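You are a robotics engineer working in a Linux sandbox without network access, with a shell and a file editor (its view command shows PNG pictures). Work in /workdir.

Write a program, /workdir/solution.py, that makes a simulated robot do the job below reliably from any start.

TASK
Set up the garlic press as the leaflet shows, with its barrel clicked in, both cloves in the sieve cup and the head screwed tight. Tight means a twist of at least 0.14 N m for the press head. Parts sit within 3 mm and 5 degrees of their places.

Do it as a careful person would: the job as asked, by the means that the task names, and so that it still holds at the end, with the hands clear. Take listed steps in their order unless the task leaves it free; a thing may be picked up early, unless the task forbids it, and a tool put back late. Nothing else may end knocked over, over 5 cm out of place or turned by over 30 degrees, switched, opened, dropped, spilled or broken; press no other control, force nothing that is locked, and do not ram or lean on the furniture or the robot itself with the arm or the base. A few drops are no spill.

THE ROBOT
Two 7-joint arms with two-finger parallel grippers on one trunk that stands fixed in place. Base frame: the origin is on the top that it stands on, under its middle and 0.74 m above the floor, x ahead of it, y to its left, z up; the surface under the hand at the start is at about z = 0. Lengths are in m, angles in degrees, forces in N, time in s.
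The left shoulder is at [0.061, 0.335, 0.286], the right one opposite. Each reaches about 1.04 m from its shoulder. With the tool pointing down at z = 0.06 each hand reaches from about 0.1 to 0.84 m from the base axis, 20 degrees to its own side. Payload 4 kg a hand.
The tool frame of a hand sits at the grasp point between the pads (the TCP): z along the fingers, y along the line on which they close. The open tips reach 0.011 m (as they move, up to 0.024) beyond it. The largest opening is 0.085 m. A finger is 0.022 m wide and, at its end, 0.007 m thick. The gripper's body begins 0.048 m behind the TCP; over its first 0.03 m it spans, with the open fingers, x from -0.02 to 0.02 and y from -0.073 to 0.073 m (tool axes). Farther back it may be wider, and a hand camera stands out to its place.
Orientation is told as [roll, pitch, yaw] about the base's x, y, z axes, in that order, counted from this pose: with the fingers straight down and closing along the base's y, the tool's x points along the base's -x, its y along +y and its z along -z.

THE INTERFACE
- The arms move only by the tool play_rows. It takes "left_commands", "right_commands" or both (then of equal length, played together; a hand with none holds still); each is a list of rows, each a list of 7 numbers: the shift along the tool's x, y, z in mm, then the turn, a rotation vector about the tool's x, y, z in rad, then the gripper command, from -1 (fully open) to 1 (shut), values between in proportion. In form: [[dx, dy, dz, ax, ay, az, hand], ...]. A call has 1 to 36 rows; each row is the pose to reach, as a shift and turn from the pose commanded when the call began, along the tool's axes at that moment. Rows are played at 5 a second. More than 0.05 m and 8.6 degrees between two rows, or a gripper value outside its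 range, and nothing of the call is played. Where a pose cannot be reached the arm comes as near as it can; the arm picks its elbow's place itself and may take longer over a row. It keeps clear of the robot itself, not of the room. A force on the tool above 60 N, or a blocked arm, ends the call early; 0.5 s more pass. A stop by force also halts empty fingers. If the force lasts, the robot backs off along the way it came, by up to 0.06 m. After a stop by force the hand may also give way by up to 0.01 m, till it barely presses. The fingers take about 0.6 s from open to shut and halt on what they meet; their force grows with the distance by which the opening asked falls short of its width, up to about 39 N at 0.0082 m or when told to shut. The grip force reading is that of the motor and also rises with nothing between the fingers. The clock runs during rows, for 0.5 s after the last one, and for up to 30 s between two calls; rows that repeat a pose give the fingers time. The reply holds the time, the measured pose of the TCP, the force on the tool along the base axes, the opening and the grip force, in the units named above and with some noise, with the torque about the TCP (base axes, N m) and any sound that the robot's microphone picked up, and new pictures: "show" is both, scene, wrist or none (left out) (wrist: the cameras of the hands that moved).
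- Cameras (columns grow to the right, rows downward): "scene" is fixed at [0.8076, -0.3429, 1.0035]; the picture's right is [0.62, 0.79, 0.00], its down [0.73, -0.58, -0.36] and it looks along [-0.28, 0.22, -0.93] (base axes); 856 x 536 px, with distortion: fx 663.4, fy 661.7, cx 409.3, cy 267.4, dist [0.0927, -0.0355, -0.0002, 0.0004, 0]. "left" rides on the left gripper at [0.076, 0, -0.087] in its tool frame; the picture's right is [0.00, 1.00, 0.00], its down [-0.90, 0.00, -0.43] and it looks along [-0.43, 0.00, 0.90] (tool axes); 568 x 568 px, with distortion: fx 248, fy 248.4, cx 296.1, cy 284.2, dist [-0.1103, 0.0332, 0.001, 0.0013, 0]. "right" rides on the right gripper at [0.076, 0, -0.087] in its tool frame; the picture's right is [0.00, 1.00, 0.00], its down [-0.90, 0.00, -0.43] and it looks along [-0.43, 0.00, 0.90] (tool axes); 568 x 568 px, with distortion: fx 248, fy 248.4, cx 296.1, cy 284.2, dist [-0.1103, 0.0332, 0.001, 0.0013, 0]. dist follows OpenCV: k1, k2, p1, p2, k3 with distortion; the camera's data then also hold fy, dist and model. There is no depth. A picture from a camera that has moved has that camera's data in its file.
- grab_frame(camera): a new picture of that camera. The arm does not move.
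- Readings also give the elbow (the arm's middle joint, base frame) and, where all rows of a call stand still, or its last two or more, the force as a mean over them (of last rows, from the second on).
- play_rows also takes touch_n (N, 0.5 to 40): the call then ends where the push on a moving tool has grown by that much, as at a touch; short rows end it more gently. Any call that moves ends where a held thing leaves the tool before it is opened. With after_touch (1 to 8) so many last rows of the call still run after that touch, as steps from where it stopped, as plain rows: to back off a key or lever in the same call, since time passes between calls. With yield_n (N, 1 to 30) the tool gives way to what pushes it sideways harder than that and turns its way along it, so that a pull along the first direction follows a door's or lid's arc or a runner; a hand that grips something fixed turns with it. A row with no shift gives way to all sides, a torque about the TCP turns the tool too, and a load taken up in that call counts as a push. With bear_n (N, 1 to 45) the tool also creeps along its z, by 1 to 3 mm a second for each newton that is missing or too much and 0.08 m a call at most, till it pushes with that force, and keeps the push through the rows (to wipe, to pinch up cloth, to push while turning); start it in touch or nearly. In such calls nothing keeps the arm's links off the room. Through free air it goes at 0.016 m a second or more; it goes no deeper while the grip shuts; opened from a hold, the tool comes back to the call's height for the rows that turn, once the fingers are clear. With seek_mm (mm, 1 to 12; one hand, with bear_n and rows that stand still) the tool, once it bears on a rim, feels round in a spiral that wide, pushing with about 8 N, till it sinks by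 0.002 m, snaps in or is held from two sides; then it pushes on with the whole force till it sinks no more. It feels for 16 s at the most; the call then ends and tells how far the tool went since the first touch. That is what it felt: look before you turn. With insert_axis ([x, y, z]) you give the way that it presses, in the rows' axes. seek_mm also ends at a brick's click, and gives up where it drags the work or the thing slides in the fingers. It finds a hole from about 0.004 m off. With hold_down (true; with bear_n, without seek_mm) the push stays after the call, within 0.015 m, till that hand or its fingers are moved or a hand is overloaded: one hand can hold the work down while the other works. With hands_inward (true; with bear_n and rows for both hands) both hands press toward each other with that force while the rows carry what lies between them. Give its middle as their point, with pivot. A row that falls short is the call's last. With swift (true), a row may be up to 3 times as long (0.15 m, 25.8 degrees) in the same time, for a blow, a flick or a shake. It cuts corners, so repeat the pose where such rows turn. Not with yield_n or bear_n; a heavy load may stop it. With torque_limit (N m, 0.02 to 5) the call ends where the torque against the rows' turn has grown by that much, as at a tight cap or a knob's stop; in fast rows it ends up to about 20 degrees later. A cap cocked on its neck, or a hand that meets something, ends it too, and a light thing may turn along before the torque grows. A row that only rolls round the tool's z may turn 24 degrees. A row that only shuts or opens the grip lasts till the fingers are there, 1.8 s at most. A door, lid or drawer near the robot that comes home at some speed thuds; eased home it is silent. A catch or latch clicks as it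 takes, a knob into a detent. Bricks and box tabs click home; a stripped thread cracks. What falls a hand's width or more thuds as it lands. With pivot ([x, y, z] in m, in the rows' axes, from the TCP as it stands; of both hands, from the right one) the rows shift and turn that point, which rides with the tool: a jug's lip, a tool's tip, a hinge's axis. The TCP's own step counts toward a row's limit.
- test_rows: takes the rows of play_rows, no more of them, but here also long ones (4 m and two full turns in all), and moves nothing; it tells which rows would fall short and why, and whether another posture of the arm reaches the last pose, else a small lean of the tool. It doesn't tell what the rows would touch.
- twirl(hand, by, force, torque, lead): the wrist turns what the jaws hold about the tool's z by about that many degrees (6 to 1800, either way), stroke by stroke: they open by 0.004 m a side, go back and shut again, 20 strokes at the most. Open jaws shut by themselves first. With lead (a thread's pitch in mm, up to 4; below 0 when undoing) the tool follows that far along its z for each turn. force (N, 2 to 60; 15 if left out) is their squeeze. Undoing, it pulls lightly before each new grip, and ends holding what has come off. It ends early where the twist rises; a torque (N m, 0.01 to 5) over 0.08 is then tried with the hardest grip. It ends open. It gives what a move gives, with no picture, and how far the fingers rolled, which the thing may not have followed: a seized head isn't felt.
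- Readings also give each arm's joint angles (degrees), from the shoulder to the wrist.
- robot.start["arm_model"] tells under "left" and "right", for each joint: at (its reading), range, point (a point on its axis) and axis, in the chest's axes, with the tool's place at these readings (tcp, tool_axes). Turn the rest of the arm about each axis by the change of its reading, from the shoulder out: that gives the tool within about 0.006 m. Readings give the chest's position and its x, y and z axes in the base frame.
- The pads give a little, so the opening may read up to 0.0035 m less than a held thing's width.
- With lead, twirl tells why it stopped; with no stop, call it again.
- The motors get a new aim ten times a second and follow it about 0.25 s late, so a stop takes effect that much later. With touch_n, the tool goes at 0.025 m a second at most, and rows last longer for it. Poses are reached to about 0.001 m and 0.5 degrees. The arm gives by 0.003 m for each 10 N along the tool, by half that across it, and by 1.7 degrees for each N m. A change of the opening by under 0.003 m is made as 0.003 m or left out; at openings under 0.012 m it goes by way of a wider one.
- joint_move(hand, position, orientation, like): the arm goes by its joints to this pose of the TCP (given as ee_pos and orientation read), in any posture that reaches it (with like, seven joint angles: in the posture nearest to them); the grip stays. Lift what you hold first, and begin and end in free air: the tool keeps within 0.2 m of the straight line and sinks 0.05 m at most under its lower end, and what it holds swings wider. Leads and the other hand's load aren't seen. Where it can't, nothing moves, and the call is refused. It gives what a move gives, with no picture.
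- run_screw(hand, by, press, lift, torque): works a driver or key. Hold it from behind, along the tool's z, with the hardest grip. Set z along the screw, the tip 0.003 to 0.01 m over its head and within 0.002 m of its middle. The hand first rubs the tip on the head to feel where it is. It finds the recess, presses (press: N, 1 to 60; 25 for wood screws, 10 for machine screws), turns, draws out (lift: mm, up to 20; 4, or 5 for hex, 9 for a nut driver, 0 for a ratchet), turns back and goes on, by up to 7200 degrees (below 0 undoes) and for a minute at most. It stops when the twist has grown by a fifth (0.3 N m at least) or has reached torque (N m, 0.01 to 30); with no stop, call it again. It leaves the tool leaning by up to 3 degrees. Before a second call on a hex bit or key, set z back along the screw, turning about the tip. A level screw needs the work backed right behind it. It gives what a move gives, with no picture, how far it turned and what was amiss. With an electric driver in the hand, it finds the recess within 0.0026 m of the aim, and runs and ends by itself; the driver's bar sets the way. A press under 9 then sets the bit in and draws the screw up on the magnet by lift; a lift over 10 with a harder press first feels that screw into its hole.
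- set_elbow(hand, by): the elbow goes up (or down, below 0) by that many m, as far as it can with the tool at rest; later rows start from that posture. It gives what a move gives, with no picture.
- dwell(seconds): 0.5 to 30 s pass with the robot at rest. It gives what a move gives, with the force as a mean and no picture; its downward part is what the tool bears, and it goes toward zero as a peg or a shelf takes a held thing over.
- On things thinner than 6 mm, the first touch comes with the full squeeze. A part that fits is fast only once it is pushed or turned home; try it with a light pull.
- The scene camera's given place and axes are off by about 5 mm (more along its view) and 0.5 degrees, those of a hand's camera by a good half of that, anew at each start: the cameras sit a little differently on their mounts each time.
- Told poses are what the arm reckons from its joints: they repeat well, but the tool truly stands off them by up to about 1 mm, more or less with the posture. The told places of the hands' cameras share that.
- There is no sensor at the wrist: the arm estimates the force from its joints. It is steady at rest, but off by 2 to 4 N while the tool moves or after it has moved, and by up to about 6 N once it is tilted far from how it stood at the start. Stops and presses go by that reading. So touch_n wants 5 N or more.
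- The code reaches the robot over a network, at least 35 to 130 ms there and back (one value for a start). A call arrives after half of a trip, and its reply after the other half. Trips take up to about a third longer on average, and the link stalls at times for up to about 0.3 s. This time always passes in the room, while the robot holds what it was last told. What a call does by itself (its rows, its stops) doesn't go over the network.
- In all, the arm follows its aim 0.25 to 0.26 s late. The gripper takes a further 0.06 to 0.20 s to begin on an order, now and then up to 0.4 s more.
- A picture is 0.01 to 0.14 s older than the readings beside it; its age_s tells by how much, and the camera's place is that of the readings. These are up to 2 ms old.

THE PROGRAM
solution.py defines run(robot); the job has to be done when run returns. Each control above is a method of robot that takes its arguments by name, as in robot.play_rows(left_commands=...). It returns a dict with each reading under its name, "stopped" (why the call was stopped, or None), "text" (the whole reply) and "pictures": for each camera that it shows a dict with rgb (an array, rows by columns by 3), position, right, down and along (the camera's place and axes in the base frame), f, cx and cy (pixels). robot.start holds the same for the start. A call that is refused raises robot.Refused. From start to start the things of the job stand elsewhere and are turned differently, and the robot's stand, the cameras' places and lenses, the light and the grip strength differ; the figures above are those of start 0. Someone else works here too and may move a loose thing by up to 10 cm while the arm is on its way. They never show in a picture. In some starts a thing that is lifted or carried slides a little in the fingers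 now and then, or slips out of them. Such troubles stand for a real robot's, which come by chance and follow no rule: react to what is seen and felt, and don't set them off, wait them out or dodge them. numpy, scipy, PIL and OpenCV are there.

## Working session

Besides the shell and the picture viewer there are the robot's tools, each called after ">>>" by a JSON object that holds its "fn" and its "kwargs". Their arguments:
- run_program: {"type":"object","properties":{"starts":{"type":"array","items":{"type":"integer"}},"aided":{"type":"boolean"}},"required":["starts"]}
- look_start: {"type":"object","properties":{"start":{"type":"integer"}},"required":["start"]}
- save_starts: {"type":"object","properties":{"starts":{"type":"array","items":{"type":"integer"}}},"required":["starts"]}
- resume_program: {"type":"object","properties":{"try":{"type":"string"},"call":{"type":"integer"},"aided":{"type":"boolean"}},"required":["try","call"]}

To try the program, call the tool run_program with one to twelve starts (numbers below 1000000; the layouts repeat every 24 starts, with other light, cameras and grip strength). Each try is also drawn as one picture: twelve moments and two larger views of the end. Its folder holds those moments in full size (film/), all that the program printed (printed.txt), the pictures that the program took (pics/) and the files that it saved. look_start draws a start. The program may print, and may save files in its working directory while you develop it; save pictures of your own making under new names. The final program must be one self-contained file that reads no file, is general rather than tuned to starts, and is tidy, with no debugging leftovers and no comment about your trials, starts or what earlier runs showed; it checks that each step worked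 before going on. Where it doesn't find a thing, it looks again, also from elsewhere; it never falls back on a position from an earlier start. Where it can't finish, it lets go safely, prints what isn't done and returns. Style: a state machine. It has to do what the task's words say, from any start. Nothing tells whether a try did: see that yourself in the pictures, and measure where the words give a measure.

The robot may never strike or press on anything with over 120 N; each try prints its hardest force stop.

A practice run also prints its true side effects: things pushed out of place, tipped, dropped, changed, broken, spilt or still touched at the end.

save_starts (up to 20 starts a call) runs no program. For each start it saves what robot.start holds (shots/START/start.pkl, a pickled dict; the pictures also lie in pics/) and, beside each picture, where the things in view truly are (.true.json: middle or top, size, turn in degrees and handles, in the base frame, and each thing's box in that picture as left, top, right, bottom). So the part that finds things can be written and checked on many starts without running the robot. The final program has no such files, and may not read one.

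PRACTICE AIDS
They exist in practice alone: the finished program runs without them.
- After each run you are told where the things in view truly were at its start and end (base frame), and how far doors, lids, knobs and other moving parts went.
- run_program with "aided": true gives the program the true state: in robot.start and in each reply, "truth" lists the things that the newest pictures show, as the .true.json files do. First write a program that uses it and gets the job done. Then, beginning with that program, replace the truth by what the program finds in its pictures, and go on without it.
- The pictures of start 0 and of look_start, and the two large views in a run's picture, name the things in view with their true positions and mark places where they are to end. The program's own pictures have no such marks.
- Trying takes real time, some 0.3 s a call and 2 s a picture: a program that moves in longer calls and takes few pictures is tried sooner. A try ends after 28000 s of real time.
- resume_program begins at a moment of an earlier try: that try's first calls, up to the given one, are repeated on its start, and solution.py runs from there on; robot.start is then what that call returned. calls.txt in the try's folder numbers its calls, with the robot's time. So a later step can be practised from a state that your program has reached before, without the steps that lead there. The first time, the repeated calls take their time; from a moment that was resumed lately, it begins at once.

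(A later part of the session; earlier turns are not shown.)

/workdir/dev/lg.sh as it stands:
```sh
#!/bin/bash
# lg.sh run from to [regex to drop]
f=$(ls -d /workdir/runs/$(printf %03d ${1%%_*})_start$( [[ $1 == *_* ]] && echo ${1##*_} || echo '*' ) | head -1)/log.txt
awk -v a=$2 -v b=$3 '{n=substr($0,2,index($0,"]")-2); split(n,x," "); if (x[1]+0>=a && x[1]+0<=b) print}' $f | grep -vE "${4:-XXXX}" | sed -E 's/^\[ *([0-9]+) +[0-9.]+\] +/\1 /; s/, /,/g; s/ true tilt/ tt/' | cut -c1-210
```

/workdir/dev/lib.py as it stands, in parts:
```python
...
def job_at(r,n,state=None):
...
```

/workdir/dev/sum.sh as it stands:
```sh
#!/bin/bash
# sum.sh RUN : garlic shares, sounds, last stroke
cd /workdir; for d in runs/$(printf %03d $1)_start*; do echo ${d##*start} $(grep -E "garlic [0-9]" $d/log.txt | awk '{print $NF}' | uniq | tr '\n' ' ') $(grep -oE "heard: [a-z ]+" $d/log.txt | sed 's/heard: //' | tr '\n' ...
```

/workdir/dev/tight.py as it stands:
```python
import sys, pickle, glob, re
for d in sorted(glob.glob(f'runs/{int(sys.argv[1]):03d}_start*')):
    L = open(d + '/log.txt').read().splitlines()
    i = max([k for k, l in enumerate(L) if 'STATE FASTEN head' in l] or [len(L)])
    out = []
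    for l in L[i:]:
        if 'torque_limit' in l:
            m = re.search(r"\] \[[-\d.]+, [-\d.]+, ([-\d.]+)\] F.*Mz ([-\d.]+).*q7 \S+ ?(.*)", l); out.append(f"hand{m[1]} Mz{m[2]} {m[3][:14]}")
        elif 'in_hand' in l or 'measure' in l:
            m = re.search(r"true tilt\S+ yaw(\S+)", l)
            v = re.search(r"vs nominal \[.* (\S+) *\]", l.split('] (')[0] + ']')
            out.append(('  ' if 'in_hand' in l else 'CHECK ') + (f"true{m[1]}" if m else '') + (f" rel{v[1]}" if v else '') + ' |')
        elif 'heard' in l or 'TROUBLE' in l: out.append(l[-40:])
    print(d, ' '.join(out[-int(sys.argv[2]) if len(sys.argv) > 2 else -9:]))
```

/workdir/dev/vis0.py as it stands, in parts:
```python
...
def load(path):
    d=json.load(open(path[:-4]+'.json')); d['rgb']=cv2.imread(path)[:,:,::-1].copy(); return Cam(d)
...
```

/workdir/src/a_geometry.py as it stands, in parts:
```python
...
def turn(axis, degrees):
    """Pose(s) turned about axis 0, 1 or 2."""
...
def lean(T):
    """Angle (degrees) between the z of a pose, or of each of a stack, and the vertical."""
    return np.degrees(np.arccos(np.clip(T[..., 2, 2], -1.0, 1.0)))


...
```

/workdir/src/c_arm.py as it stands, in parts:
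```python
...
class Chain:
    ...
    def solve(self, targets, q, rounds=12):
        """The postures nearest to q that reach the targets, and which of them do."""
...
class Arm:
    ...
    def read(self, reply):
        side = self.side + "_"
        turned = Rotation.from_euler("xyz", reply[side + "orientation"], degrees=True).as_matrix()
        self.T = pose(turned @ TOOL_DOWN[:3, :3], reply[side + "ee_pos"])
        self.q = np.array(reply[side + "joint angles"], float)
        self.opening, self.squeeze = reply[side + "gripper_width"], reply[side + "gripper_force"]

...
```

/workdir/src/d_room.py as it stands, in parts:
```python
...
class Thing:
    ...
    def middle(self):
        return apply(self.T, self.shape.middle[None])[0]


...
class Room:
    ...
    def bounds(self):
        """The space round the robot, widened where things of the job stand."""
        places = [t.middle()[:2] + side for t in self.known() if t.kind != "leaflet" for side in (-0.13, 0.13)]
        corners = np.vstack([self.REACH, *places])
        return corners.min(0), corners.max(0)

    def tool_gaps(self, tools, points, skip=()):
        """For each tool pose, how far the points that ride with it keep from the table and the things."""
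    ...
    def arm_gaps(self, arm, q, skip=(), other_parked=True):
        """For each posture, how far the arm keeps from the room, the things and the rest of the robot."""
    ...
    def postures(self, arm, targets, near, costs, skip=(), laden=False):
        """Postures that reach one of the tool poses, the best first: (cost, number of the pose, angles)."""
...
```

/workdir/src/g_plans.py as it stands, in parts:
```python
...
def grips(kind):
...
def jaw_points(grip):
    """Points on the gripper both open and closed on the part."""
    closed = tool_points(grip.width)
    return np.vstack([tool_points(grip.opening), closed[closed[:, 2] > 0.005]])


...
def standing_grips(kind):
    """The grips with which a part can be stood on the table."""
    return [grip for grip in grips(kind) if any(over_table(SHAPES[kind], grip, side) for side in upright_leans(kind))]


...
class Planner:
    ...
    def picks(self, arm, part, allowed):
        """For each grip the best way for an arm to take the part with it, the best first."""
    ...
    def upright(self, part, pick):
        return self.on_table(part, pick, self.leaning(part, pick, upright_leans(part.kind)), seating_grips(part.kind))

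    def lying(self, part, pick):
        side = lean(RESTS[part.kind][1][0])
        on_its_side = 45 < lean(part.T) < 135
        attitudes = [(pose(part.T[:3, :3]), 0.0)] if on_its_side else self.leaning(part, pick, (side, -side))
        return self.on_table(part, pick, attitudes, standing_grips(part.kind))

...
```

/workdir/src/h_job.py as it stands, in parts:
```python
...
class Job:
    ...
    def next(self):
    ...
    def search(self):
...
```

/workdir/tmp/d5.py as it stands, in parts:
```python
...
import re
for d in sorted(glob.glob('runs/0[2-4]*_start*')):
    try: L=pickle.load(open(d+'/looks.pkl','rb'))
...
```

```bash
cd /workdir; dev/sum.sh 46; dev/lg.sh 46_113 214 250 'follow|pic' | cut -c1-140 | head -60; cat > tmp/d6.py <<'E'
from lib import *
C=pickle.load(open('runs/046_start113/calls.pkl','rb'))
for i,c in enumerate(C):
    if isinstance(c[2],str):
        print(i,np.round(c[1]['like']),np.round(c[1]['position'],3),c[2]); p=[x for x in C[:i] if not isinstance(x[2],str) and 'right_joint angles' in x[2]][-1][2]; print(p['right_joint angles'],p['right_ee_pos'],p['left_joint angles'])
E
dev/py tmp/d6.py
```

```text
112 0.269 0.439 snap thud hand148.8 Mz0.4 rel-17.8 | CHECK |
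113 0.181 0.415 snap hand167.6 Mz0.29 rel-16. | CHECK |
114 0.145 0.377 snap hand173.9 Mz0.69 rel-11.7 | CHECK |
115 0.176 0.446 snap hand177.0 Mz0.5 rel-18.6 | CHECK |
214 play_ r 2  [482.2,-174.0,99.9] [3.6,-38.3,-80.3] F [1.4,-2.0,0.1] Mz -0.17 w 0.0406 0.1 q7 33.4 
216 play_ r 4  [489.4,-204.3,60.8] [3.6,-38.3,-80.8] F [-0.5,-0.5,1.1] Mz 0.04 w 0.0406 0.0 q7 31.0 
217 search head m0.77 s0.83 M3.7 (504.8,-265.0,30.5) lean112.0 yaw100.8
218 play_ r 2  [493.1,-204.8,64.6] [-0.3,-37.1,-78.9] F [-1.5,-1.5,2.8] Mz 0.05 w 0.0406 0.0 q7 36.1 
219 STATE GRASP head
220 play_ r 2  [495.2,-213.5,55.5] [0.3,-37.4,-79.8] F [-1.6,0.0,0.0] Mz 0.06 w 0.0406 0.1 q7 34.9 
221 play_ r 3 {'touch_n': 9} [498.0,-228.8,31.9] [-0.2,-37.1,-79.0] F [-0.1,0.8,2.7] Mz -0.11 w 0.0406 0.0 q7 34.2 
222 play_ r 3  [498.0,-228.7,31.9] [-0.1,-37.0,-79.0] F [0.7,1.6,2.3] Mz -0.2 w 0.0259 48.2 q7 34.2 
223 play_ r 4  [497.9,-228.9,67.7] [-0.1,-37.0,-79.0] F [0.8,0.1,-2.3] Mz -0.23 w 0.0259 47.8 q7 37.0 
223 STATE CARRY head
224 joint r 0  [551.4,-232.6,87.1] [14.9,-2.9,-96.3] F [-0.1,2.4,-0.6] Mz -0.13 w 0.0259 47.8 q7 34.7 
224 REFUSED joint_move it found no way there; nothing moved
224 TROUBLE carry Trouble('a move of the right arm was refused: it found no way there; nothing moved')
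224 STATE RECOVER head
225 play_ r 3  [551.4,-232.5,117.5] [14.9,-2.9,-96.2] F [-1.6,-0.8,-2.8] Mz -0.04 w 0.0259 47.5 q7 38.1 
225 STATE CARRY head
226 joint r 0  [581.0,-62.6,201.2] [-0.3,38.2,-155.1] F [-2.9,0.0,-0.7] Mz -0.15 w 0.0259 47.9 q7 16.6 
227 joint r 0  [605.2,-196.1,79.0] [0.1,59.7,165.2] F [-0.6,-0.3,-3.1] Mz 0.11 w 0.0259 48.3 q7 2.5 
227 STATE SET_DOWN head
228 in_hand True m0.85 s0.51 M2.7 m0.76 s0.50 M2.2 vs nominal [-0.8 -0.  -0.1 -0.   0.   0. ] (610.8,-197.6,42.0) lean15.3 yaw75.1 
229 play_ r 3 {'touch_n': 10} [605.1,-196.8,55.5] [0.4,60.1,165.4] F [0.1,0.2,-1.2] Mz -0.13 w 0.0259 48.2 q7 -0.6 
230 play_ r 5 {'touch_n': 6} [606.3,-195.3,44.1] [-0.5,60.5,164.5] F [0.9,0.1,3.1] Mz -0.21 w 0.0259 47.6 q7 -1.9 
230 STATE RELEASE head
231 play_ r 3  [606.2,-195.2,44.0] [-0.4,60.7,164.6] F [0.8,1.0,0.7] Mz -0.15 w 0.0416 0.1 q7 -2.1 
232 play_ r 5  [555.4,-182.2,72.3] [-0.8,60.2,164.3] F [0.4,0.4,0.0] Mz -0.21 w 0.0416 0.1 q7 -2.8 
232 STATE NEXT head
232 STATE INSPECT head
233 joint r 0  [571.1,-144.3,135.6] [-8.8,48.8,163.7] F [-2.6,-0.2,-1.7] Mz -0.08 w 0.0416 0.0 q7 11.5 
234 joint r 0  [548.6,-221.0,150.4] [0.1,20.0,-165.0] F [0.0,-0.2,1.4] Mz -0.06 w 0.0416 0.1 q7 4.9 
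235 search head m0.88 s1.00 M4.9 (619.5,-199.2,0.0) lean0.0 yaw75.0
235 STATE PLAN head
235 plan right w54 a0 tilt0 c1.0+1.2 SEAT (521.1,-37.0,109.0) lean0.0 yaw6.5
235 STATE APPROACH head
236 joint r 0  [619.0,-199.2,114.9] [0.0,0.1,-105.0] F [-0.9,0.9,0.0] Mz -0.12 w 0.0416 0.1 q7 61.1 
237 play_ r 3  [619.0,-199.2,114.8] [0.0,0.1,-105.0] F [-0.9,0.9,0.0] Mz -0.12 w 0.0694 0.0 q7 61.1 
238 play_ r 2  [619.9,-199.9,115.9] [0.0,0.1,-105.1] F [-1.7,1.8,0.3] Mz -0.16 w 0.0694 0.1 q7 61.2 
240 play_ r 4  [619.6,-197.7,65.0] [0.0,0.1,-105.0] F [-0.9,1.1,1.6] Mz -0.07 w 0.0694 0.0 q7 60.8 
241 STATE GRASP head
242 play_ r 2  [619.5,-198.9,52.8] [-0.2,-0.4,-105.1] F [-1.6,0.0,1.0] Mz -0.06 w 0.0694 0.0 q7 60.5 
243 play_ r 3 {'touch_n': 9} [620.2,-198.8,25.8] [0.0,0.1,-105.1] F [-0.2,0.0,0.3] Mz -0.07 w 0.0694 0.0 q7 60.6 
244 play_ r 3  [620.1,-198.7,26.0] [-0.1,0.1,-105.1] F [0.0,0.8,0.3] Mz -0.05 w 0.0541 47.2 q7 60.7 
245 play_ r 4  [619.2,-198.1,60.4] [0.0,0.1,-105.1] F [-0.3,0.0,-1.1] Mz -0.15 w 0.0541 47.3 q7 60.5 
245 STATE CARRY head
246 joint r 0  [546.6,-65.3,176.1] [0.1,0.1,-159.5] F [-0.4,-1.3,-2.3] Mz -0.06 w 0.0541 48.0 q7 -8.2 
247 joint r 0  [520.9,-36.8,166.1] [0.1,-0.1,-173.5] F [1.2,1.2,-2.6] Mz -0.07 w 0.0541 47.5 q7 -25.7 
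247 STATE FIT head
248 in_hand True m0.88 s0.71 M3.7 m0.87 s0.70 M3.6 vs nominal [-0.1  0.   0.8 -0.  -0.1  0. ] (520.7,-36.9,140.1) lean0.2 yaw6.5 
249 play_ r 3  [520.4,-36.1,156.0] [-0.1,0.1,-171.5] F [0.2,-0.1,-0.9] Mz -0.09 w 0.0541 47.1 q7 -23.9 
250 in_hand True m0.85 s0.71 M3.5 m0.85 s0.70 M3.5 vs nominal [-0.1  0.   0.8 -0.  -0.1  0. ] (520.3,-36.1,130.0) lean0.1 yaw8.5 
225 [-10.  38. -10. 122.  71. -25. -11.] [ 0.566 -0.207  0.092] it found no way there; nothing moved
[4.0, 36.0, -17.7, 107.0, 38.5, 31.1, 34.7] [0.5514, -0.2326, 0.0871] [1.2, -15.0, 0.5, 64.9, 0.3, 110.1, 140.7]
```

>>> {"fn": "run_program", "kwargs": {"starts": [116,117,118,119], "aided": false}}

```text
start 116: the program ran to its end; ended at 513 s after 289 calls; force stops 0; side effects: none; picture: runs/047_start116/film.png
truly, at the start (base frame, m): press stand middle [0.581, -0.199, 0.044], turned -85.0 degrees; steel catch cup middle [0.259, -0.044, 0.016], turned 0.0 degrees; press yoke middle [0.768, -0.155, 0.005], turned 98.0 degrees; steel sieve cup middle [0.808, -0.302, 0.022], turned 9.0 degrees; plump garlic clove middle [0.345, -0.21, 0.011], turned -38.0 degrees; plump garlic clove middle [0.377, -0.23, 0.011], turned -22.0 degrees; brass barrel middle [0.532, 0.039, 0.029], turned 72.0 degrees; press head middle [0.858, -0.012, 0.027], turned 161.0 degrees; white saucer middle [0.362, -0.221, 0.008], turned -31.0 degrees; leaflet middle [0.58, 0.198, 0.133], turned -1.0 degrees
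truly, at the end (base frame, m): press stand middle [0.581, -0.199, 0.044], turned -85.0 degrees; steel catch cup middle [0.581, -0.199, 0.031], turned 95.0 degrees; press yoke middle [0.581, -0.199, 0.075], turned 95.0 degrees; brass barrel middle [0.581, -0.199, 0.087], turned 33.0 degrees; press head middle [0.581, -0.199, 0.14], turned 94.0 degrees
The garlic press is set up.
calls 289 robot 513s cpu 94s wall 520s

start 117: the program ran to its end; ended at 430 s after 240 calls; force stops 0; side effects: none; picture: runs/047_start117/film.png
truly, at the start (base frame, m): press stand middle [0.528, -0.009, 0.044], turned -166.0 degrees; steel catch cup middle [0.472, -0.313, 0.016], turned -166.0 degrees; press yoke middle [0.549, -0.159, 0.005], turned -172.0 degrees; steel sieve cup middle [0.768, -0.116, 0.022], turned -177.0 degrees; plump garlic clove middle [0.25, -0.144, 0.011], turned -5.0 degrees; plump garlic clove middle [0.287, -0.143, 0.011], turned 11.0 degrees; brass barrel middle [0.759, -0.244, 0.029], turned -30.0 degrees; press head middle [0.922, 0.004, 0.027], turned 103.0 degrees; leaflet middle [0.629, 0.202, 0.133], turned 6.0 degrees; white saucer middle [0.27, -0.144, 0.008], turned 2.0 degrees
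truly, at the end (base frame, m): press stand middle [0.528, -0.009, 0.044], turned -166.0 degrees; steel catch cup middle [0.528, -0.009, 0.031], turned -108.0 degrees; press yoke middle [0.528, -0.009, 0.075], turned -167.0 degrees; plump garlic clove middle [0.538, -0.003, 0.078], turned -103.0 degrees; plump garlic clove middle [0.522, -0.011, 0.07], turned 28.0 degrees; brass barrel middle [0.528, -0.009, 0.087], turned 11.0 degrees; press head middle [0.528, -0.009, 0.14], turned 12.0 degrees
The garlic press is set up.
calls 240 robot 430s cpu 75s wall 450s

start 118: the program ran to its end; ended at 477 s after 271 calls; force stops 0; side effects: none; picture: runs/047_start118/film.png
truly, at the start (base frame, m): press stand middle [0.259, 0.055, 0.044], turned 81.0 degrees; steel catch cup middle [0.198, 0.24, 0.016], turned 87.0 degrees; press yoke middle [0.344, -0.212, 0.005], turned -73.0 degrees; steel sieve cup middle [0.232, -0.096, 0.022], turned 54.0 degrees; plump garlic clove middle [0.257, 0.422, 0.011], turned -70.0 degrees; plump garlic clove middle [0.274, 0.388, 0.011], turned -54.0 degrees; brass barrel middle [0.085, -0.149, 0.029], turned 159.0 degrees; press head middle [0.126, -0.006, 0.027], turned -40.0 degrees; leaflet middle [0.567, 0.181, 0.133], turned -72.0 degrees; white saucer middle [0.266, 0.404, 0.008], turned -63.0 degrees
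truly, at the end (base frame, m): press stand middle [0.259, 0.055, 0.044], turned 81.0 degrees; press yoke middle [0.259, 0.055, 0.075], turned 81.0 degrees; brass barrel middle [0.259, 0.055, 0.087], turned 139.0 degrees; press head middle [0.259, 0.055, 0.14], turned 81.0 degrees
131:plan: there is no way to take the first clove
The garlic press is set up.
calls 271 robot 477s cpu 91s wall 499s

start 119: the program ran to its end; ended at 508 s after 287 calls; force stops 0; side effects: none; picture: runs/047_start119/film.png
truly, at the start (base frame, m): press stand middle [0.457, -0.178, 0.044], turned -123.0 degrees; steel catch cup middle [0.649, -0.107, 0.016], turned -137.0 degrees; press yoke middle [0.679, 0.012, 0.005], turned -4.0 degrees; steel sieve cup middle [0.591, -0.265, 0.022], turned -100.0 degrees; plump garlic clove middle [0.233, -0.071, 0.011], turned 29.0 degrees; plump garlic clove middle [0.264, -0.049, 0.011], turned 45.0 degrees; brass barrel middle [0.442, 0.01, 0.029], turned -71.0 degrees; press head middle [0.894, -0.242, 0.027], turned -159.0 degrees; leaflet middle [0.606, 0.21, 0.133], turned 2.0 degrees; white saucer middle [0.25, -0.06, 0.008], turned 36.0 degrees
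truly, at the end (base frame, m): press stand middle [0.457, -0.178, 0.044], turned -123.0 degrees; steel catch cup middle [0.457, -0.178, 0.031], turned -110.0 degrees; press yoke middle [0.457, -0.178, 0.075], turned -123.0 degrees; steel sieve cup middle [0.457, -0.178, 0.083], turned -92.0 degrees; plump garlic clove middle [0.451, -0.174, 0.072], turned -45.0 degrees; plump garlic clove middle [0.458, -0.185, 0.07], turned 99.0 degrees; brass barrel middle [0.457, -0.178, 0.087], turned -65.0 degrees; press head middle [0.457, -0.178, 0.14], turned 55.0 degrees
50:grasp: the yoke slipped out of the fingers
91:grasp: the barrel slipped out of the fingers
The garlic press is set up.
calls 287 robot 508s cpu 103s wall 533s
```

>>> {"fn": "run_program", "kwargs": {"starts": [120,121,122,123], "aided": false}}

```text
start 120: the program ran to its end; ended at 499 s after 283 calls; force stops 0; side effects: none; picture: runs/048_start120/film.png
truly, at the start (base frame, m): press stand middle [0.451, -0.071, 0.044], turned 97.0 degrees; steel catch cup middle [0.504, -0.262, 0.016], turned 45.0 degrees; press yoke middle [0.651, -0.006, 0.005], turned -174.0 degrees; steel sieve cup middle [0.756, -0.192, 0.022], turned -34.0 degrees; plump garlic clove middle [0.254, -0.199, 0.011], turned -12.0 degrees; plump garlic clove middle [0.291, -0.202, 0.011], turned 4.0 degrees; brass barrel middle [0.673, -0.189, 0.029], turned 108.0 degrees; press head middle [0.858, -0.09, 0.027], turned -58.0 degrees; leaflet middle [0.494, 0.175, 0.133], turned 0.0 degrees; white saucer middle [0.274, -0.201, 0.008], turned -5.0 degrees
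truly, at the end (base frame, m): press stand middle [0.451, -0.07, 0.044], turned 97.0 degrees; steel catch cup middle [0.451, -0.07, 0.031], turned 82.0 degrees; press yoke middle [0.451, -0.07, 0.075], turned -83.0 degrees; plump garlic clove middle [0.458, -0.072, 0.075], turned 3.0 degrees; plump garlic clove middle [0.442, -0.075, 0.07], turned -147.0 degrees; brass barrel middle [0.451, -0.07, 0.087], turned 95.0 degrees; press head middle [0.451, -0.07, 0.14], turned -81.0 degrees
155:grasp: there is no clove between the fingers
The garlic press is set up.
calls 283 robot 499s cpu 90s wall 526s

start 121: the program ran to its end; ended at 423 s after 239 calls; force stops 0; side effects: none; picture: runs/048_start121/film.png
truly, at the start (base frame, m): press stand middle [0.452, -0.216, 0.044], turned -95.0 degrees; steel catch cup middle [0.501, -0.063, 0.016], turned 105.0 degrees; press yoke middle [0.706, -0.064, 0.005], turned 47.0 degrees; steel sieve cup middle [0.85, -0.231, 0.022], turned -141.0 degrees; plump garlic clove middle [0.252, -0.045, 0.011], turned 6.0 degrees; plump garlic clove middle [0.289, -0.036, 0.011], turned 22.0 degrees; brass barrel middle [0.72, -0.248, 0.029], turned -80.0 degrees; press head middle [0.598, -0.246, 0.027], turned 102.0 degrees; leaflet middle [0.571, 0.219, 0.133], turned 5.0 degrees; white saucer middle [0.272, -0.041, 0.008], turned 13.0 degrees
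truly, at the end (base frame, m): press stand middle [0.452, -0.216, 0.044], turned -95.0 degrees; steel catch cup middle [0.452, -0.216, 0.031], turned 71.0 degrees; press yoke middle [0.452, -0.216, 0.075], turned 85.0 degrees; plump garlic clove middle [0.458, -0.221, 0.071], turned 143.0 degrees; plump garlic clove middle [0.445, -0.216, 0.07], turned 161.0 degrees; brass barrel middle [0.452, -0.216, 0.087], turned -97.0 degrees; press head middle [0.452, -0.216, 0.14], turned 87.0 degrees
The garlic press is set up.
calls 239 robot 423s cpu 84s wall 472s

start 122: the program ran to its end; ended at 468 s after 227 calls; force stops 0; side effects: none; picture: runs/048_start122/film.png
truly, at the start (base frame, m): press stand middle [0.195, -0.042, 0.044], turned 104.0 degrees; steel catch cup middle [0.265, 0.144, 0.016], turned -180.0 degrees; press yoke middle [0.33, -0.304, 0.005], turned -22.0 degrees; steel sieve cup middle [0.104, -0.245, 0.022], turned -38.0 degrees; plump garlic clove middle [0.184, 0.279, 0.011], turned -96.0 degrees; plump garlic clove middle [0.184, 0.241, 0.011], turned -80.0 degrees; brass barrel middle [0.022, -0.16, 0.029], turned 32.0 degrees; press head middle [0.153, -0.449, 0.027], turned -164.0 degrees; leaflet middle [0.514, 0.024, 0.133], turned -77.0 degrees
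truly, at the end (base frame, m): press stand middle [0.195, -0.042, 0.044], turned 104.0 degrees; steel catch cup middle [0.195, -0.042, 0.031], turned 120.0 degrees; press yoke middle [0.195, -0.042, 0.075], turned -76.0 degrees; steel sieve cup middle [0.195, -0.042, 0.083], turned 18.0 degrees; plump garlic clove middle [0.192, -0.044, 0.071], turned -102.0 degrees; plump garlic clove middle [0.205, -0.037, 0.078], turned -46.0 degrees; brass barrel middle [0.195, -0.042, 0.087], turned 104.0 degrees; press head middle [0.138, -0.53, 0.017], turned -169.0 degrees
194:carry: the head slipped out of the fingers
202:plan: there is no way to take the head
206:plan: there is no way to take the head
209:plan: there is no way to take the head
212:plan: there is no way to take the head
216:plan: there is no way to take the head
219:plan: there is no way to take the head
222:plan: there is no way to take the head
225:plan: there is no way to take the head
Not done: the head is not in place; the head is not tight. Last trouble: there is no way to take the head
calls 227 robot 468s cpu 127s wall 461s

start 123: the program ran to its end; ended at 505 s after 279 calls; force stops 0; side effects: none; picture: runs/048_start123/film.png
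truly, at the start (base frame, m): press stand middle [0.561, -0.182, 0.044], turned 172.0 degrees; steel catch cup middle [0.384, -0.188, 0.016], turned -116.0 degrees; press yoke middle [0.668, -0.037, 0.005], turned -21.0 degrees; steel sieve cup middle [0.847, -0.01, 0.022], turned -66.0 degrees; plump garlic clove middle [0.293, -0.041, 0.011], turned -12.0 degrees; plump garlic clove middle [0.331, -0.044, 0.011], turned 4.0 degrees; brass barrel middle [0.731, -0.271, 0.029], turned -75.0 degrees; press head middle [0.906, -0.284, 0.027], turned -57.0 degrees; leaflet middle [0.505, 0.168, 0.133], turned 3.0 degrees; white saucer middle [0.314, -0.043, 0.008], turned -4.0 degrees
truly, at the end (base frame, m): press stand middle [0.561, -0.182, 0.044], turned 172.0 degrees; steel catch cup middle [0.561, -0.182, 0.031], turned -131.0 degrees; press yoke middle [0.561, -0.182, 0.075], turned -8.0 degrees; steel sieve cup middle [0.561, -0.182, 0.083], turned -109.0 degrees; plump garlic clove middle [0.564, -0.188, 0.071], turned 105.0 degrees; plump garlic clove middle [0.554, -0.179, 0.07], turned -22.0 degrees; brass barrel middle [0.561, -0.182, 0.087], turned -70.0 degrees; press head middle [0.561, -0.182, 0.14], turned 172.0 degrees
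24:approach: the catch cup or a neighbour has moved
The garlic press is set up.
calls 279 robot 505s cpu 93s wall 535s
```

View /workdir/runs/048_start122/film.png

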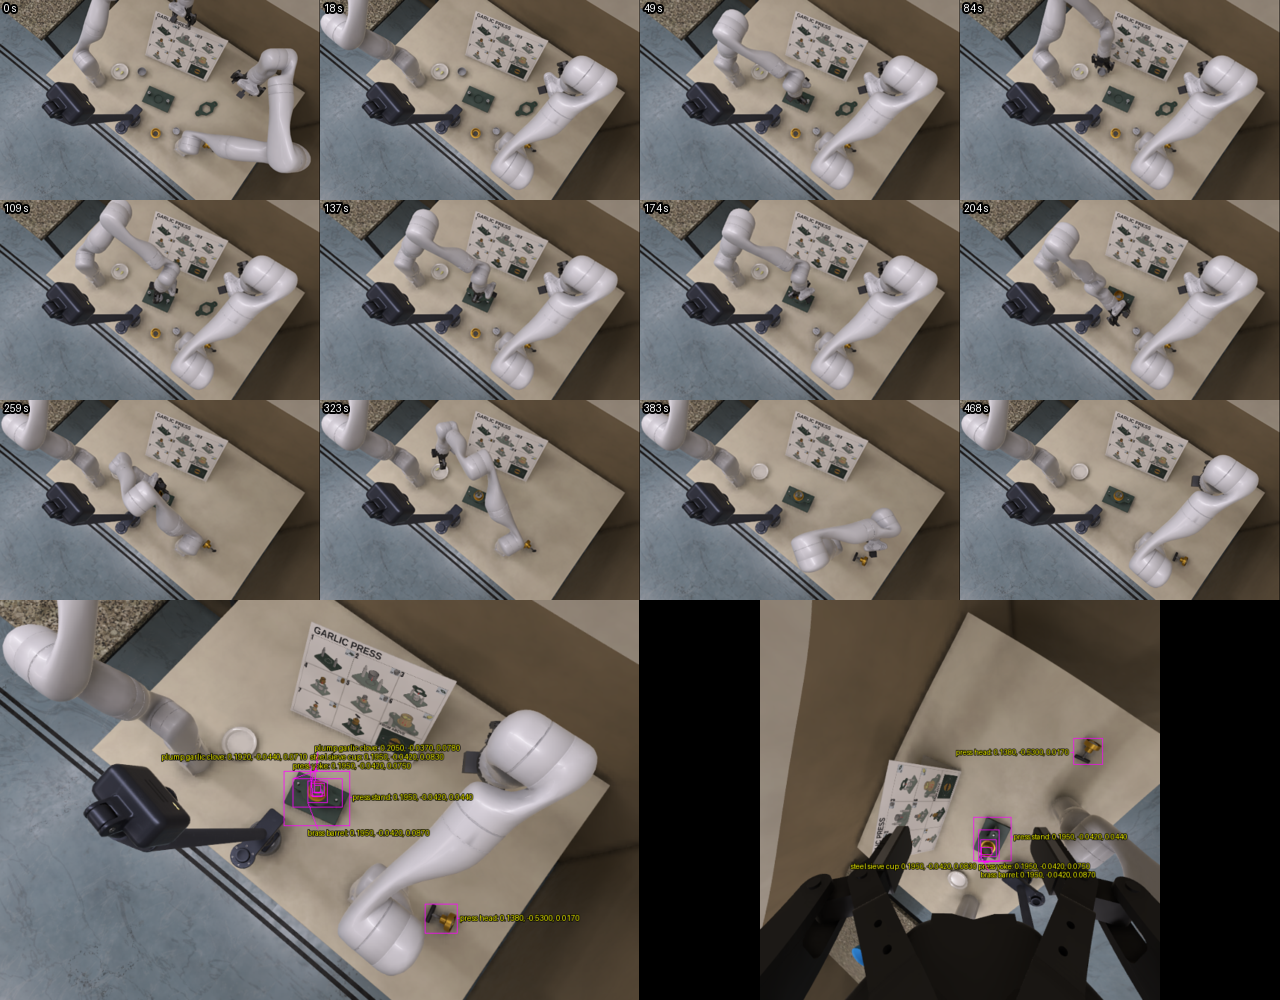

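```bash
cd /workdir; dev/sum.sh 47; dev/sum.sh 48; dev/lg.sh 48_122 183 206 'follow|pic' | cut -c1-150; echo; dev/lg.sh 48_120 146 172 'pic|joint' | cut -c1-150
```

```text
116 0.253 0.393 snap hand81.4 Mz0.61 rel-13.2 | CHECK |
117 0.102 0.37 snap hand-179.7 Mz0.58 rel168.7 | CHECK |
118 0.242 0.416 snap hand67.8 Mz0.58 rel-15.4 | CHECK |
119 0.18 0.344 snap hand-138.3 Mz0.43 rel168. | CHECK |
120 0.335 0.557 snap hand85.0 Mz0.5 rel166.3 | CHECK |
121 0.199 0.432 snap hand70.2 Mz0.4 rel162.1 | CHECK |
122 0.103 0.267 snap thud
123 0.184 0.417 snap hand148.5 Mz0.91 rel-24.1 | CHECK |
183 joint r 0  [206.7,-447.0,119.4] [30.0,0.2,85.8] F [0.1,-1.6,1.1] Mz -0.11 w 0.0847 0.1 q7 -82.0 
184 play_ r 3  [206.8,-447.0,119.4] [30.0,0.3,85.8] F [0.1,-1.6,1.0] Mz -0.11 w 0.042 0.1 q7 -82.0 
185 play_ r 2  [207.0,-446.2,118.9] [30.0,-0.2,85.4] F [-1.3,-1.0,1.0] Mz -0.14 w 0.042 0.0 q7 -81.6 
187 play_ r 4  [184.7,-444.9,75.6] [30.1,-0.2,85.0] F [-0.5,-0.7,1.4] Mz -0.07 w 0.042 0.0 q7 -83.4 
188 STATE GRASP head
189 play_ r 2  [179.0,-445.0,65.0] [29.8,0.1,85.5] F [-1.4,-0.9,2.1] Mz -0.18 w 0.0416 0.0 q7 -84.2 
190 play_ r 3 {'touch_n': 9} [164.6,-442.6,40.8] [29.8,0.1,86.0] F [-0.7,-1.3,3.2] Mz -0.23 w 0.042 0.1 q7 -85.8 
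191 play_ r 3  [163.6,-443.2,41.4] [30.1,-0.1,86.0] F [-1.2,-0.7,3.2] Mz -0.15 w 0.0255 48.6 q7 -85.4 
192 play_ r 4  [164.3,-442.9,76.0] [30.0,-0.1,85.9] F [-1.7,-0.3,-1.3] Mz -0.15 w 0.0255 48.9 q7 -83.8 
192 STATE CARRY head
193 joint r 0  [164.0,-442.9,111.1] [30.0,-0.1,85.9] F [-1.2,-1.3,-1.3] Mz -0.07 w 0.0255 48.4 q7 -81.0 
194 joint r 0  [169.0,-448.3,144.0] [30.1,0.3,86.1] F [-0.4,-0.3,3.1] Mz -0.06 w 0.0 39.0 q7 -78.6 stopped (right hand): the held thing left the tool;
194 TROUBLE carry Dropped('the head slipped out of the fingers')
194 STATE RECOVER head
195 play_ r 3  [169.3,-448.6,143.9] [30.0,0.3,86.1] F [-0.3,-0.5,3.1] Mz -0.08 w 0.0847 0.0 q7 -78.5 
195 STATE NEXT head
195 STATE SEARCH head
196 joint r 0  [178.2,-434.9,262.3] [-0.2,5.1,45.1] F [0.2,-0.5,1.2] Mz 0.05 w 0.0847 0.0 q7 -105.2 
197 search head m0.75 s1.00 M5.1 (144.8,-563.8,27.6) lean112.4 yaw100.4
197 STATE NEXT head
197 STATE INSPECT head
198 joint r 0  [207.4,-511.1,125.5] [-0.1,20.2,15.1] F [-0.8,1.3,1.4] Mz 0.14 w 0.0847 0.1 q7 -148.4 
199 search head m0.87 s1.00 M6.3 (144.7,-563.2,25.2) lean111.7 yaw100.0
199 STATE PLAN head
200 joint r 0  [445.9,-360.5,217.6] [2.5,13.4,73.1] F [0.0,-0.5,0.7] Mz -0.02 w 0.0847 0.1 q7 -116.8 
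201 joint r 0  [445.5,-34.9,349.8] [0.2,5.3,135.1] F [0.0,-0.6,-0.3] Mz 0.07 w 0.0847 0.1 q7 -85.9 
202 TROUBLE plan Trouble('there is no way to take the head')
202 STATE RECOVER head
203 play_ r 3  [445.8,-35.1,350.1] [0.2,5.2,134.9] F [0.7,-0.7,-0.7] Mz -0.02 w 0.0847 0.0 q7 -85.9 
203 STATE NEXT head
203 STATE INSPECT head
204 joint r 0  [453.0,-323.1,185.8] [8.1,18.0,75.9] F [-1.0,0.1,0.5] Mz 0.09 w 0.0847 0.1 q7 -115.2 
205 joint r 0  [232.7,-503.9,101.3] [0.1,34.9,15.1] F [0.3,-1.1,1.2] Mz -0.11 w 0.0847 0.1 q7 -144.3 
206 search head m0.85 s1.00 M6.2 (142.9,-563.8,25.2) lean111.7 yaw100.2
206 STATE PLAN head
206 TROUBLE plan Trouble('there is no way to take the head')
206 STATE RECOVER head

146 play_ r 2  [261.5,-183.5,59.2] [0.2,-15.1,-125.4] F [0.6,0.6,-0.3] Mz 0.13 w 0.0232 0.1 q7 7.9 
147 play_ r 3 {'touch_n': 9} [256.9,-190.5,32.8] [0.2,-15.1,-125.4] F [0.1,0.6,0.5] Mz -0.06 w 0.0232 0.0 q7 7.3 
148 play_ r 3  [256.9,-190.5,32.9] [0.1,-14.6,-125.4] F [0.2,0.6,0.5] Mz -0.12 w 0.0171 0.1 q7 7.5 
149 play_ r 3  [256.8,-190.0,32.4] [0.0,-14.8,-125.3] F [-0.7,0.5,0.6] Mz -0.05 w 0.0141 0.0 q7 7.5 stopped in row 3 (right hand): the held thing left
150 play_ r 3  [256.9,-189.8,32.3] [0.0,-14.7,-125.3] F [-0.7,0.5,0.5] Mz -0.05 w 0.0171 0.1 q7 7.5 
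151 play_ r 3  [256.9,-189.8,32.3] [0.0,-14.7,-125.3] F [-0.7,0.5,0.6] Mz -0.06 w 0.0129 0.1 q7 7.5 
152 play_ r 3  [256.9,-189.8,32.2] [0.0,-14.7,-125.3] F [-0.7,0.4,0.5] Mz -0.06 w 0.016 0.0 q7 7.5 
153 play_ r 3  [256.9,-189.8,32.3] [0.0,-14.7,-125.3] F [-0.7,0.4,0.7] Mz -0.06 w 0.0125 0.8 q7 7.5 
154 play_ r 3  [256.9,-189.8,32.2] [0.0,-14.7,-125.3] F [-0.7,0.5,0.5] Mz -0.07 w 0.0152 0.1 q7 7.5 
155 play_ r 3  [257.0,-189.8,32.4] [0.0,-14.8,-125.3] F [-0.6,0.4,0.5] Mz -0.06 w 0.011 0.1 q7 7.5 stopped in row 3 (right hand): the held thing left 
155 TROUBLE grasp Trouble('there is no clove between the fingers')
155 STATE RECOVER second clove
156 play_ r 3  [261.2,-183.6,61.8] [0.0,-14.7,-125.3] F [0.7,0.3,0.0] Mz 0.06 w 0.011 0.0 q7 8.1 
157 play_ r 3  [266.0,-177.3,91.2] [0.1,-14.7,-125.3] F [1.8,1.1,-0.8] Mz -0.05 w 0.011 0.1 q7 8.7 
158 play_ r 3  [266.0,-177.4,90.5] [0.1,-14.7,-125.3] F [2.4,1.3,-0.4] Mz -0.08 w 0.0851 0.0 q7 8.6 
158 STATE NEXT second clove
158 STATE INSPECT second clove
160 follow stand None m0.00 s0.00 M0.0 (449.7,-69.8,0.0) lean0.0 yaw97.0 d1.1 
160 search second clove m0.64 s1.00 M1.5 (253.7,-196.3,11.2) lean0.0 yaw-135.3
160 STATE PLAN second clove
160 plan right w14 a15 tilt15 c3.3+1.3 SEAT (449.7,-69.8,122.0) lean0.0 yaw-143.0
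160 STATE APPROACH second clove
162 play_ r 3  [282.3,-181.6,118.6] [-0.1,-14.8,-155.2] F [0.5,-0.5,0.5] Mz 0.08 w 0.0236 0.1 q7 -4.2 
163 play_ r 2  [283.5,-182.1,118.6] [0.3,-15.1,-155.3] F [0.9,-0.7,0.4] Mz 0.03 w 0.0236 0.0 q7 -4.5 
164 follow stand None m0.94 s0.02 M0.2 (451.6,-69.7,0.0) lean0.0 yaw97.1 d1.1 
164 follow second clove True m0.66 s1.00 M2.1 (254.4,-195.1,11.2) lean0.0 yaw-138.3 d1.1 
165 play_ r 4  [271.4,-186.7,70.2] [0.0,-15.2,-158.4] F [0.7,0.6,-0.5] Mz -0.02 w 0.0236 0.1 q7 -5.0 
166 follow stand None m0.00 s0.00 M0.0 (449.7,-69.8,0.0) lean0.0 yaw97.0 d1.1 
166 follow second clove True m0.69 s1.00 M2.2 (253.1,-195.5,11.2) lean0.0 yaw-137.3 d0.9 
166 STATE GRASP second clove
167 play_ r 2  [268.0,-188.7,58.2] [0.0,-15.2,-157.4] F [0.6,0.5,-0.2] Mz -0.04 w 0.0236 0.0 q7 -4.4 
168 play_ r 3 {'touch_n': 9} [261.1,-190.2,31.5] [-0.4,-14.8,-157.3] F [0.0,1.0,-0.4] Mz 0.07 w 0.0236 0.1 q7 -3.7 
169 play_ r 3  [262.1,-190.5,31.5] [-0.4,-14.8,-157.3] F [-0.3,0.9,-0.6] Mz 0.06 w 0.0175 0.0 q7 -3.6 
170 play_ r 3  [262.1,-190.4,31.5] [-0.4,-14.8,-157.3] F [-0.3,0.9,-0.6] Mz 0.07 w 0.0137 0.1 q7 -3.6 
171 play_ r 3  [262.1,-190.4,31.5] [-0.4,-14.8,-157.3] F [-0.3,0.9,-0.5] Mz 0.06 w 0.0167 0.1 q7 -3.6 
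172 play_ r 3  [262.1,-190.4,31.4] [-0.4,-14.8,-157.3] F [-0.3,0.9,-0.5] Mz 0.07 w 0.0129 0.2 q7 -3.6 
```

```bash
cd /workdir && cat > tmp/d7.py <<'E'
from lib import *
job=job_at('48_122',206,'plan'); room=job.room; P=job.planner; P.failed=[]; h=room.things['head']; arm=room.arms[1]
print(room.bounds(), h.middle(), lean(h.T))
for g in grips('head'):
    poses=h.T@turn(2,g.spins)@g.at; poses=poses[(lean(poses)>95)&(np.abs(poses[:,2,1])<0.72)]
    if not len(poses): continue
    gaps=room.tool_gaps(poses,jaw_points(g),(h,)); ok=poses[gaps>0.0005]
    s=f"w{g.width*1000:.0f} a{180-lean(g.at):.0f} stand{any(g is x for x in standing_grips('head'))} n{len(poses)} clear{len(ok)} best{gaps.max()*1000:.1f}"
    if len(ok):
        w,q=arm.chain.postures(ok); s+=f" rough{len(q)}"
        if len(q):
            e,r=arm.chain.solve(ok[w],q); ag=room.arm_gaps(arm,e,(h,)); s+=f" reached{r.sum()} gap{ag[r].max()*1000 if r.any() else 0:.0f}"
    print(s)
for p in P.picks(arm,h,grips('head')): print('pick',p.grip.width,round(180-lean(p.grip.at)),p.cost,P.upright(h,p) is not None,P.lying(h,p) is not None)
E
dev/py tmp/d7.py
```

```text
(array([-0.2   , -0.6618]), array([0.72, 0.47])) [ 0.1371 -0.5318  0.0123] 111.67551275728262
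w25 a45 standTrue n1 clear0 best-33.7
w25 a60 standTrue n3 clear0 best0.1
w25 a75 standTrue n7 clear1 best1.1 rough0
w25 a90 standTrue n7 clear1 best3.2 rough0
w25 a60 standTrue n3 clear0 best0.3
w25 a75 standTrue n7 clear1 best1.1 rough0
w25 a90 standTrue n7 clear1 best3.2 rough0
w54 a105 standFalse n7 clear3 best13.8 rough0
w54 a120 standFalse n7 clear4 best13.8 rough124 reached124 gap15
w54 a135 standFalse n7 clear3 best11.6 rough93 reached93 gap-69
w54 a150 standFalse n7 clear3 best9.9 rough93 reached93 gap-141
w54 a165 standFalse n14 clear3 best8.7 rough88 reached88 gap-200
w54 a180 standFalse n14 clear0 best0.2
w54 a165 standFalse n14 clear3 best4.1 rough91 reached91 gap-200
w54 a150 standFalse n7 clear3 best9.8 rough96 reached96 gap-141
w54 a135 standFalse n7 clear3 best11.6 rough96 reached96 gap-69
w54 a120 standFalse n7 clear4 best13.8 rough127 reached127 gap-20
w54 a105 standFalse n7 clear3 best13.8 rough0
w54 a75 standTrue n7 clear2 best8.0 rough0
w54 a90 standTrue n7 clear3 best10.1 rough0
w54 a75 standTrue n7 clear2 best8.1 rough0
w54 a90 standFalse n7 clear3 best10.2 rough0
```

```bash
cd /workdir && cat > tmp/d8.py <<'E'
from lib import *
import re
for d in sorted(glob.glob('runs/0[2-4]*_start*')):
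    try: L=open(d+'/log.txt').read().splitlines()
    except: continue
    if int(d[5:8]) in (37,38,39,40,41): continue
    for i,l in enumerate(L):
        m=re.search(r"TROUBLE (\w+) Dropped\('the (.*) slipped",l)
        if m:
            tp=r'\[([-\d.]+), ([-\d.]+), ([-\d.]+)\] \[[-\d.]+, [-\d.]+, [-\d.]+\] F'
            t=np.array(list(map(float,re.search(tp,L[i-1]).groups())))
            j=next((k for k in range(i,len(L)) if 'STATE PLAN' in L[k] or 'STATE CHECK' in L[k]),len(L)-1)
            f=[re.search(r'\(([-\d.]+),([-\d.]+),([-\d.]+)\) lean([\d.]+)',x) for x in L[i:j] if 'search '+m[2]+' m' in x]
            g=next(k for k in range(i,0,-1) if 'STATE GRASP' in L[k]); tt=lambda x: float(x[x.index(']')-6:x.index(']')])
            print(d[5:],m[1],m[2],'z',round(t[2]),'dt',round(tt(L[i])-tt(L[g]),1),*(['moved',round(np.hypot(float(f[-1][1])-t[0],float(f[-1][2])-t[1])),'lean',f[-1][4]] if f else []))
E
dev/py tmp/d8.py
```

```text
028_start5 fit catch cup z 87 dt 10.9
028_start5 grasp catch cup z 87 dt 6.9
029_start5 carry yoke z 97 dt 9.1 moved 6 lean 6.3
029_start5 grasp sieve cup z 88 dt 6.3
030_start20 carry catch cup z 101 dt 8.1 moved 9 lean 0.0
030_start20 grasp yoke z 59 dt 6.2 moved 57 lean 0.0
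030_start20 grasp yoke z 60 dt 8.8 moved 57 lean 0.0
030_start6 grasp yoke z 58 dt 5.9 moved 57 lean 0.3
034_start5 carry yoke z 135 dt 9.7 moved 10 lean 9.1
035_start3 carry yoke z 97 dt 8.5 moved 20 lean 0.0
042_start103 carry head z 133 dt 8.5 moved 27 lean 87.1
043_start105 grasp head z 62 dt 6.2 moved 1 lean 3.6
045_start108 set_down head z 51 dt 11.0 moved 16 lean 111.8
045_start110 grasp yoke z 53 dt 6.6 moved 1 lean 0.0
046_start112 carry sieve cup z 195 dt 10.4 moved 259 lean 90.0
046_start113 carry head z 84 dt 10.5 moved 45 lean 113.5
047_start119 grasp yoke z 53 dt 6.1 moved 2 lean 0.0
047_start119 grasp barrel z 85 dt 6.3 moved 11 lean 0.0
048_start122 carry head z 144 dt 10.2 moved 117 lean 111.7
```

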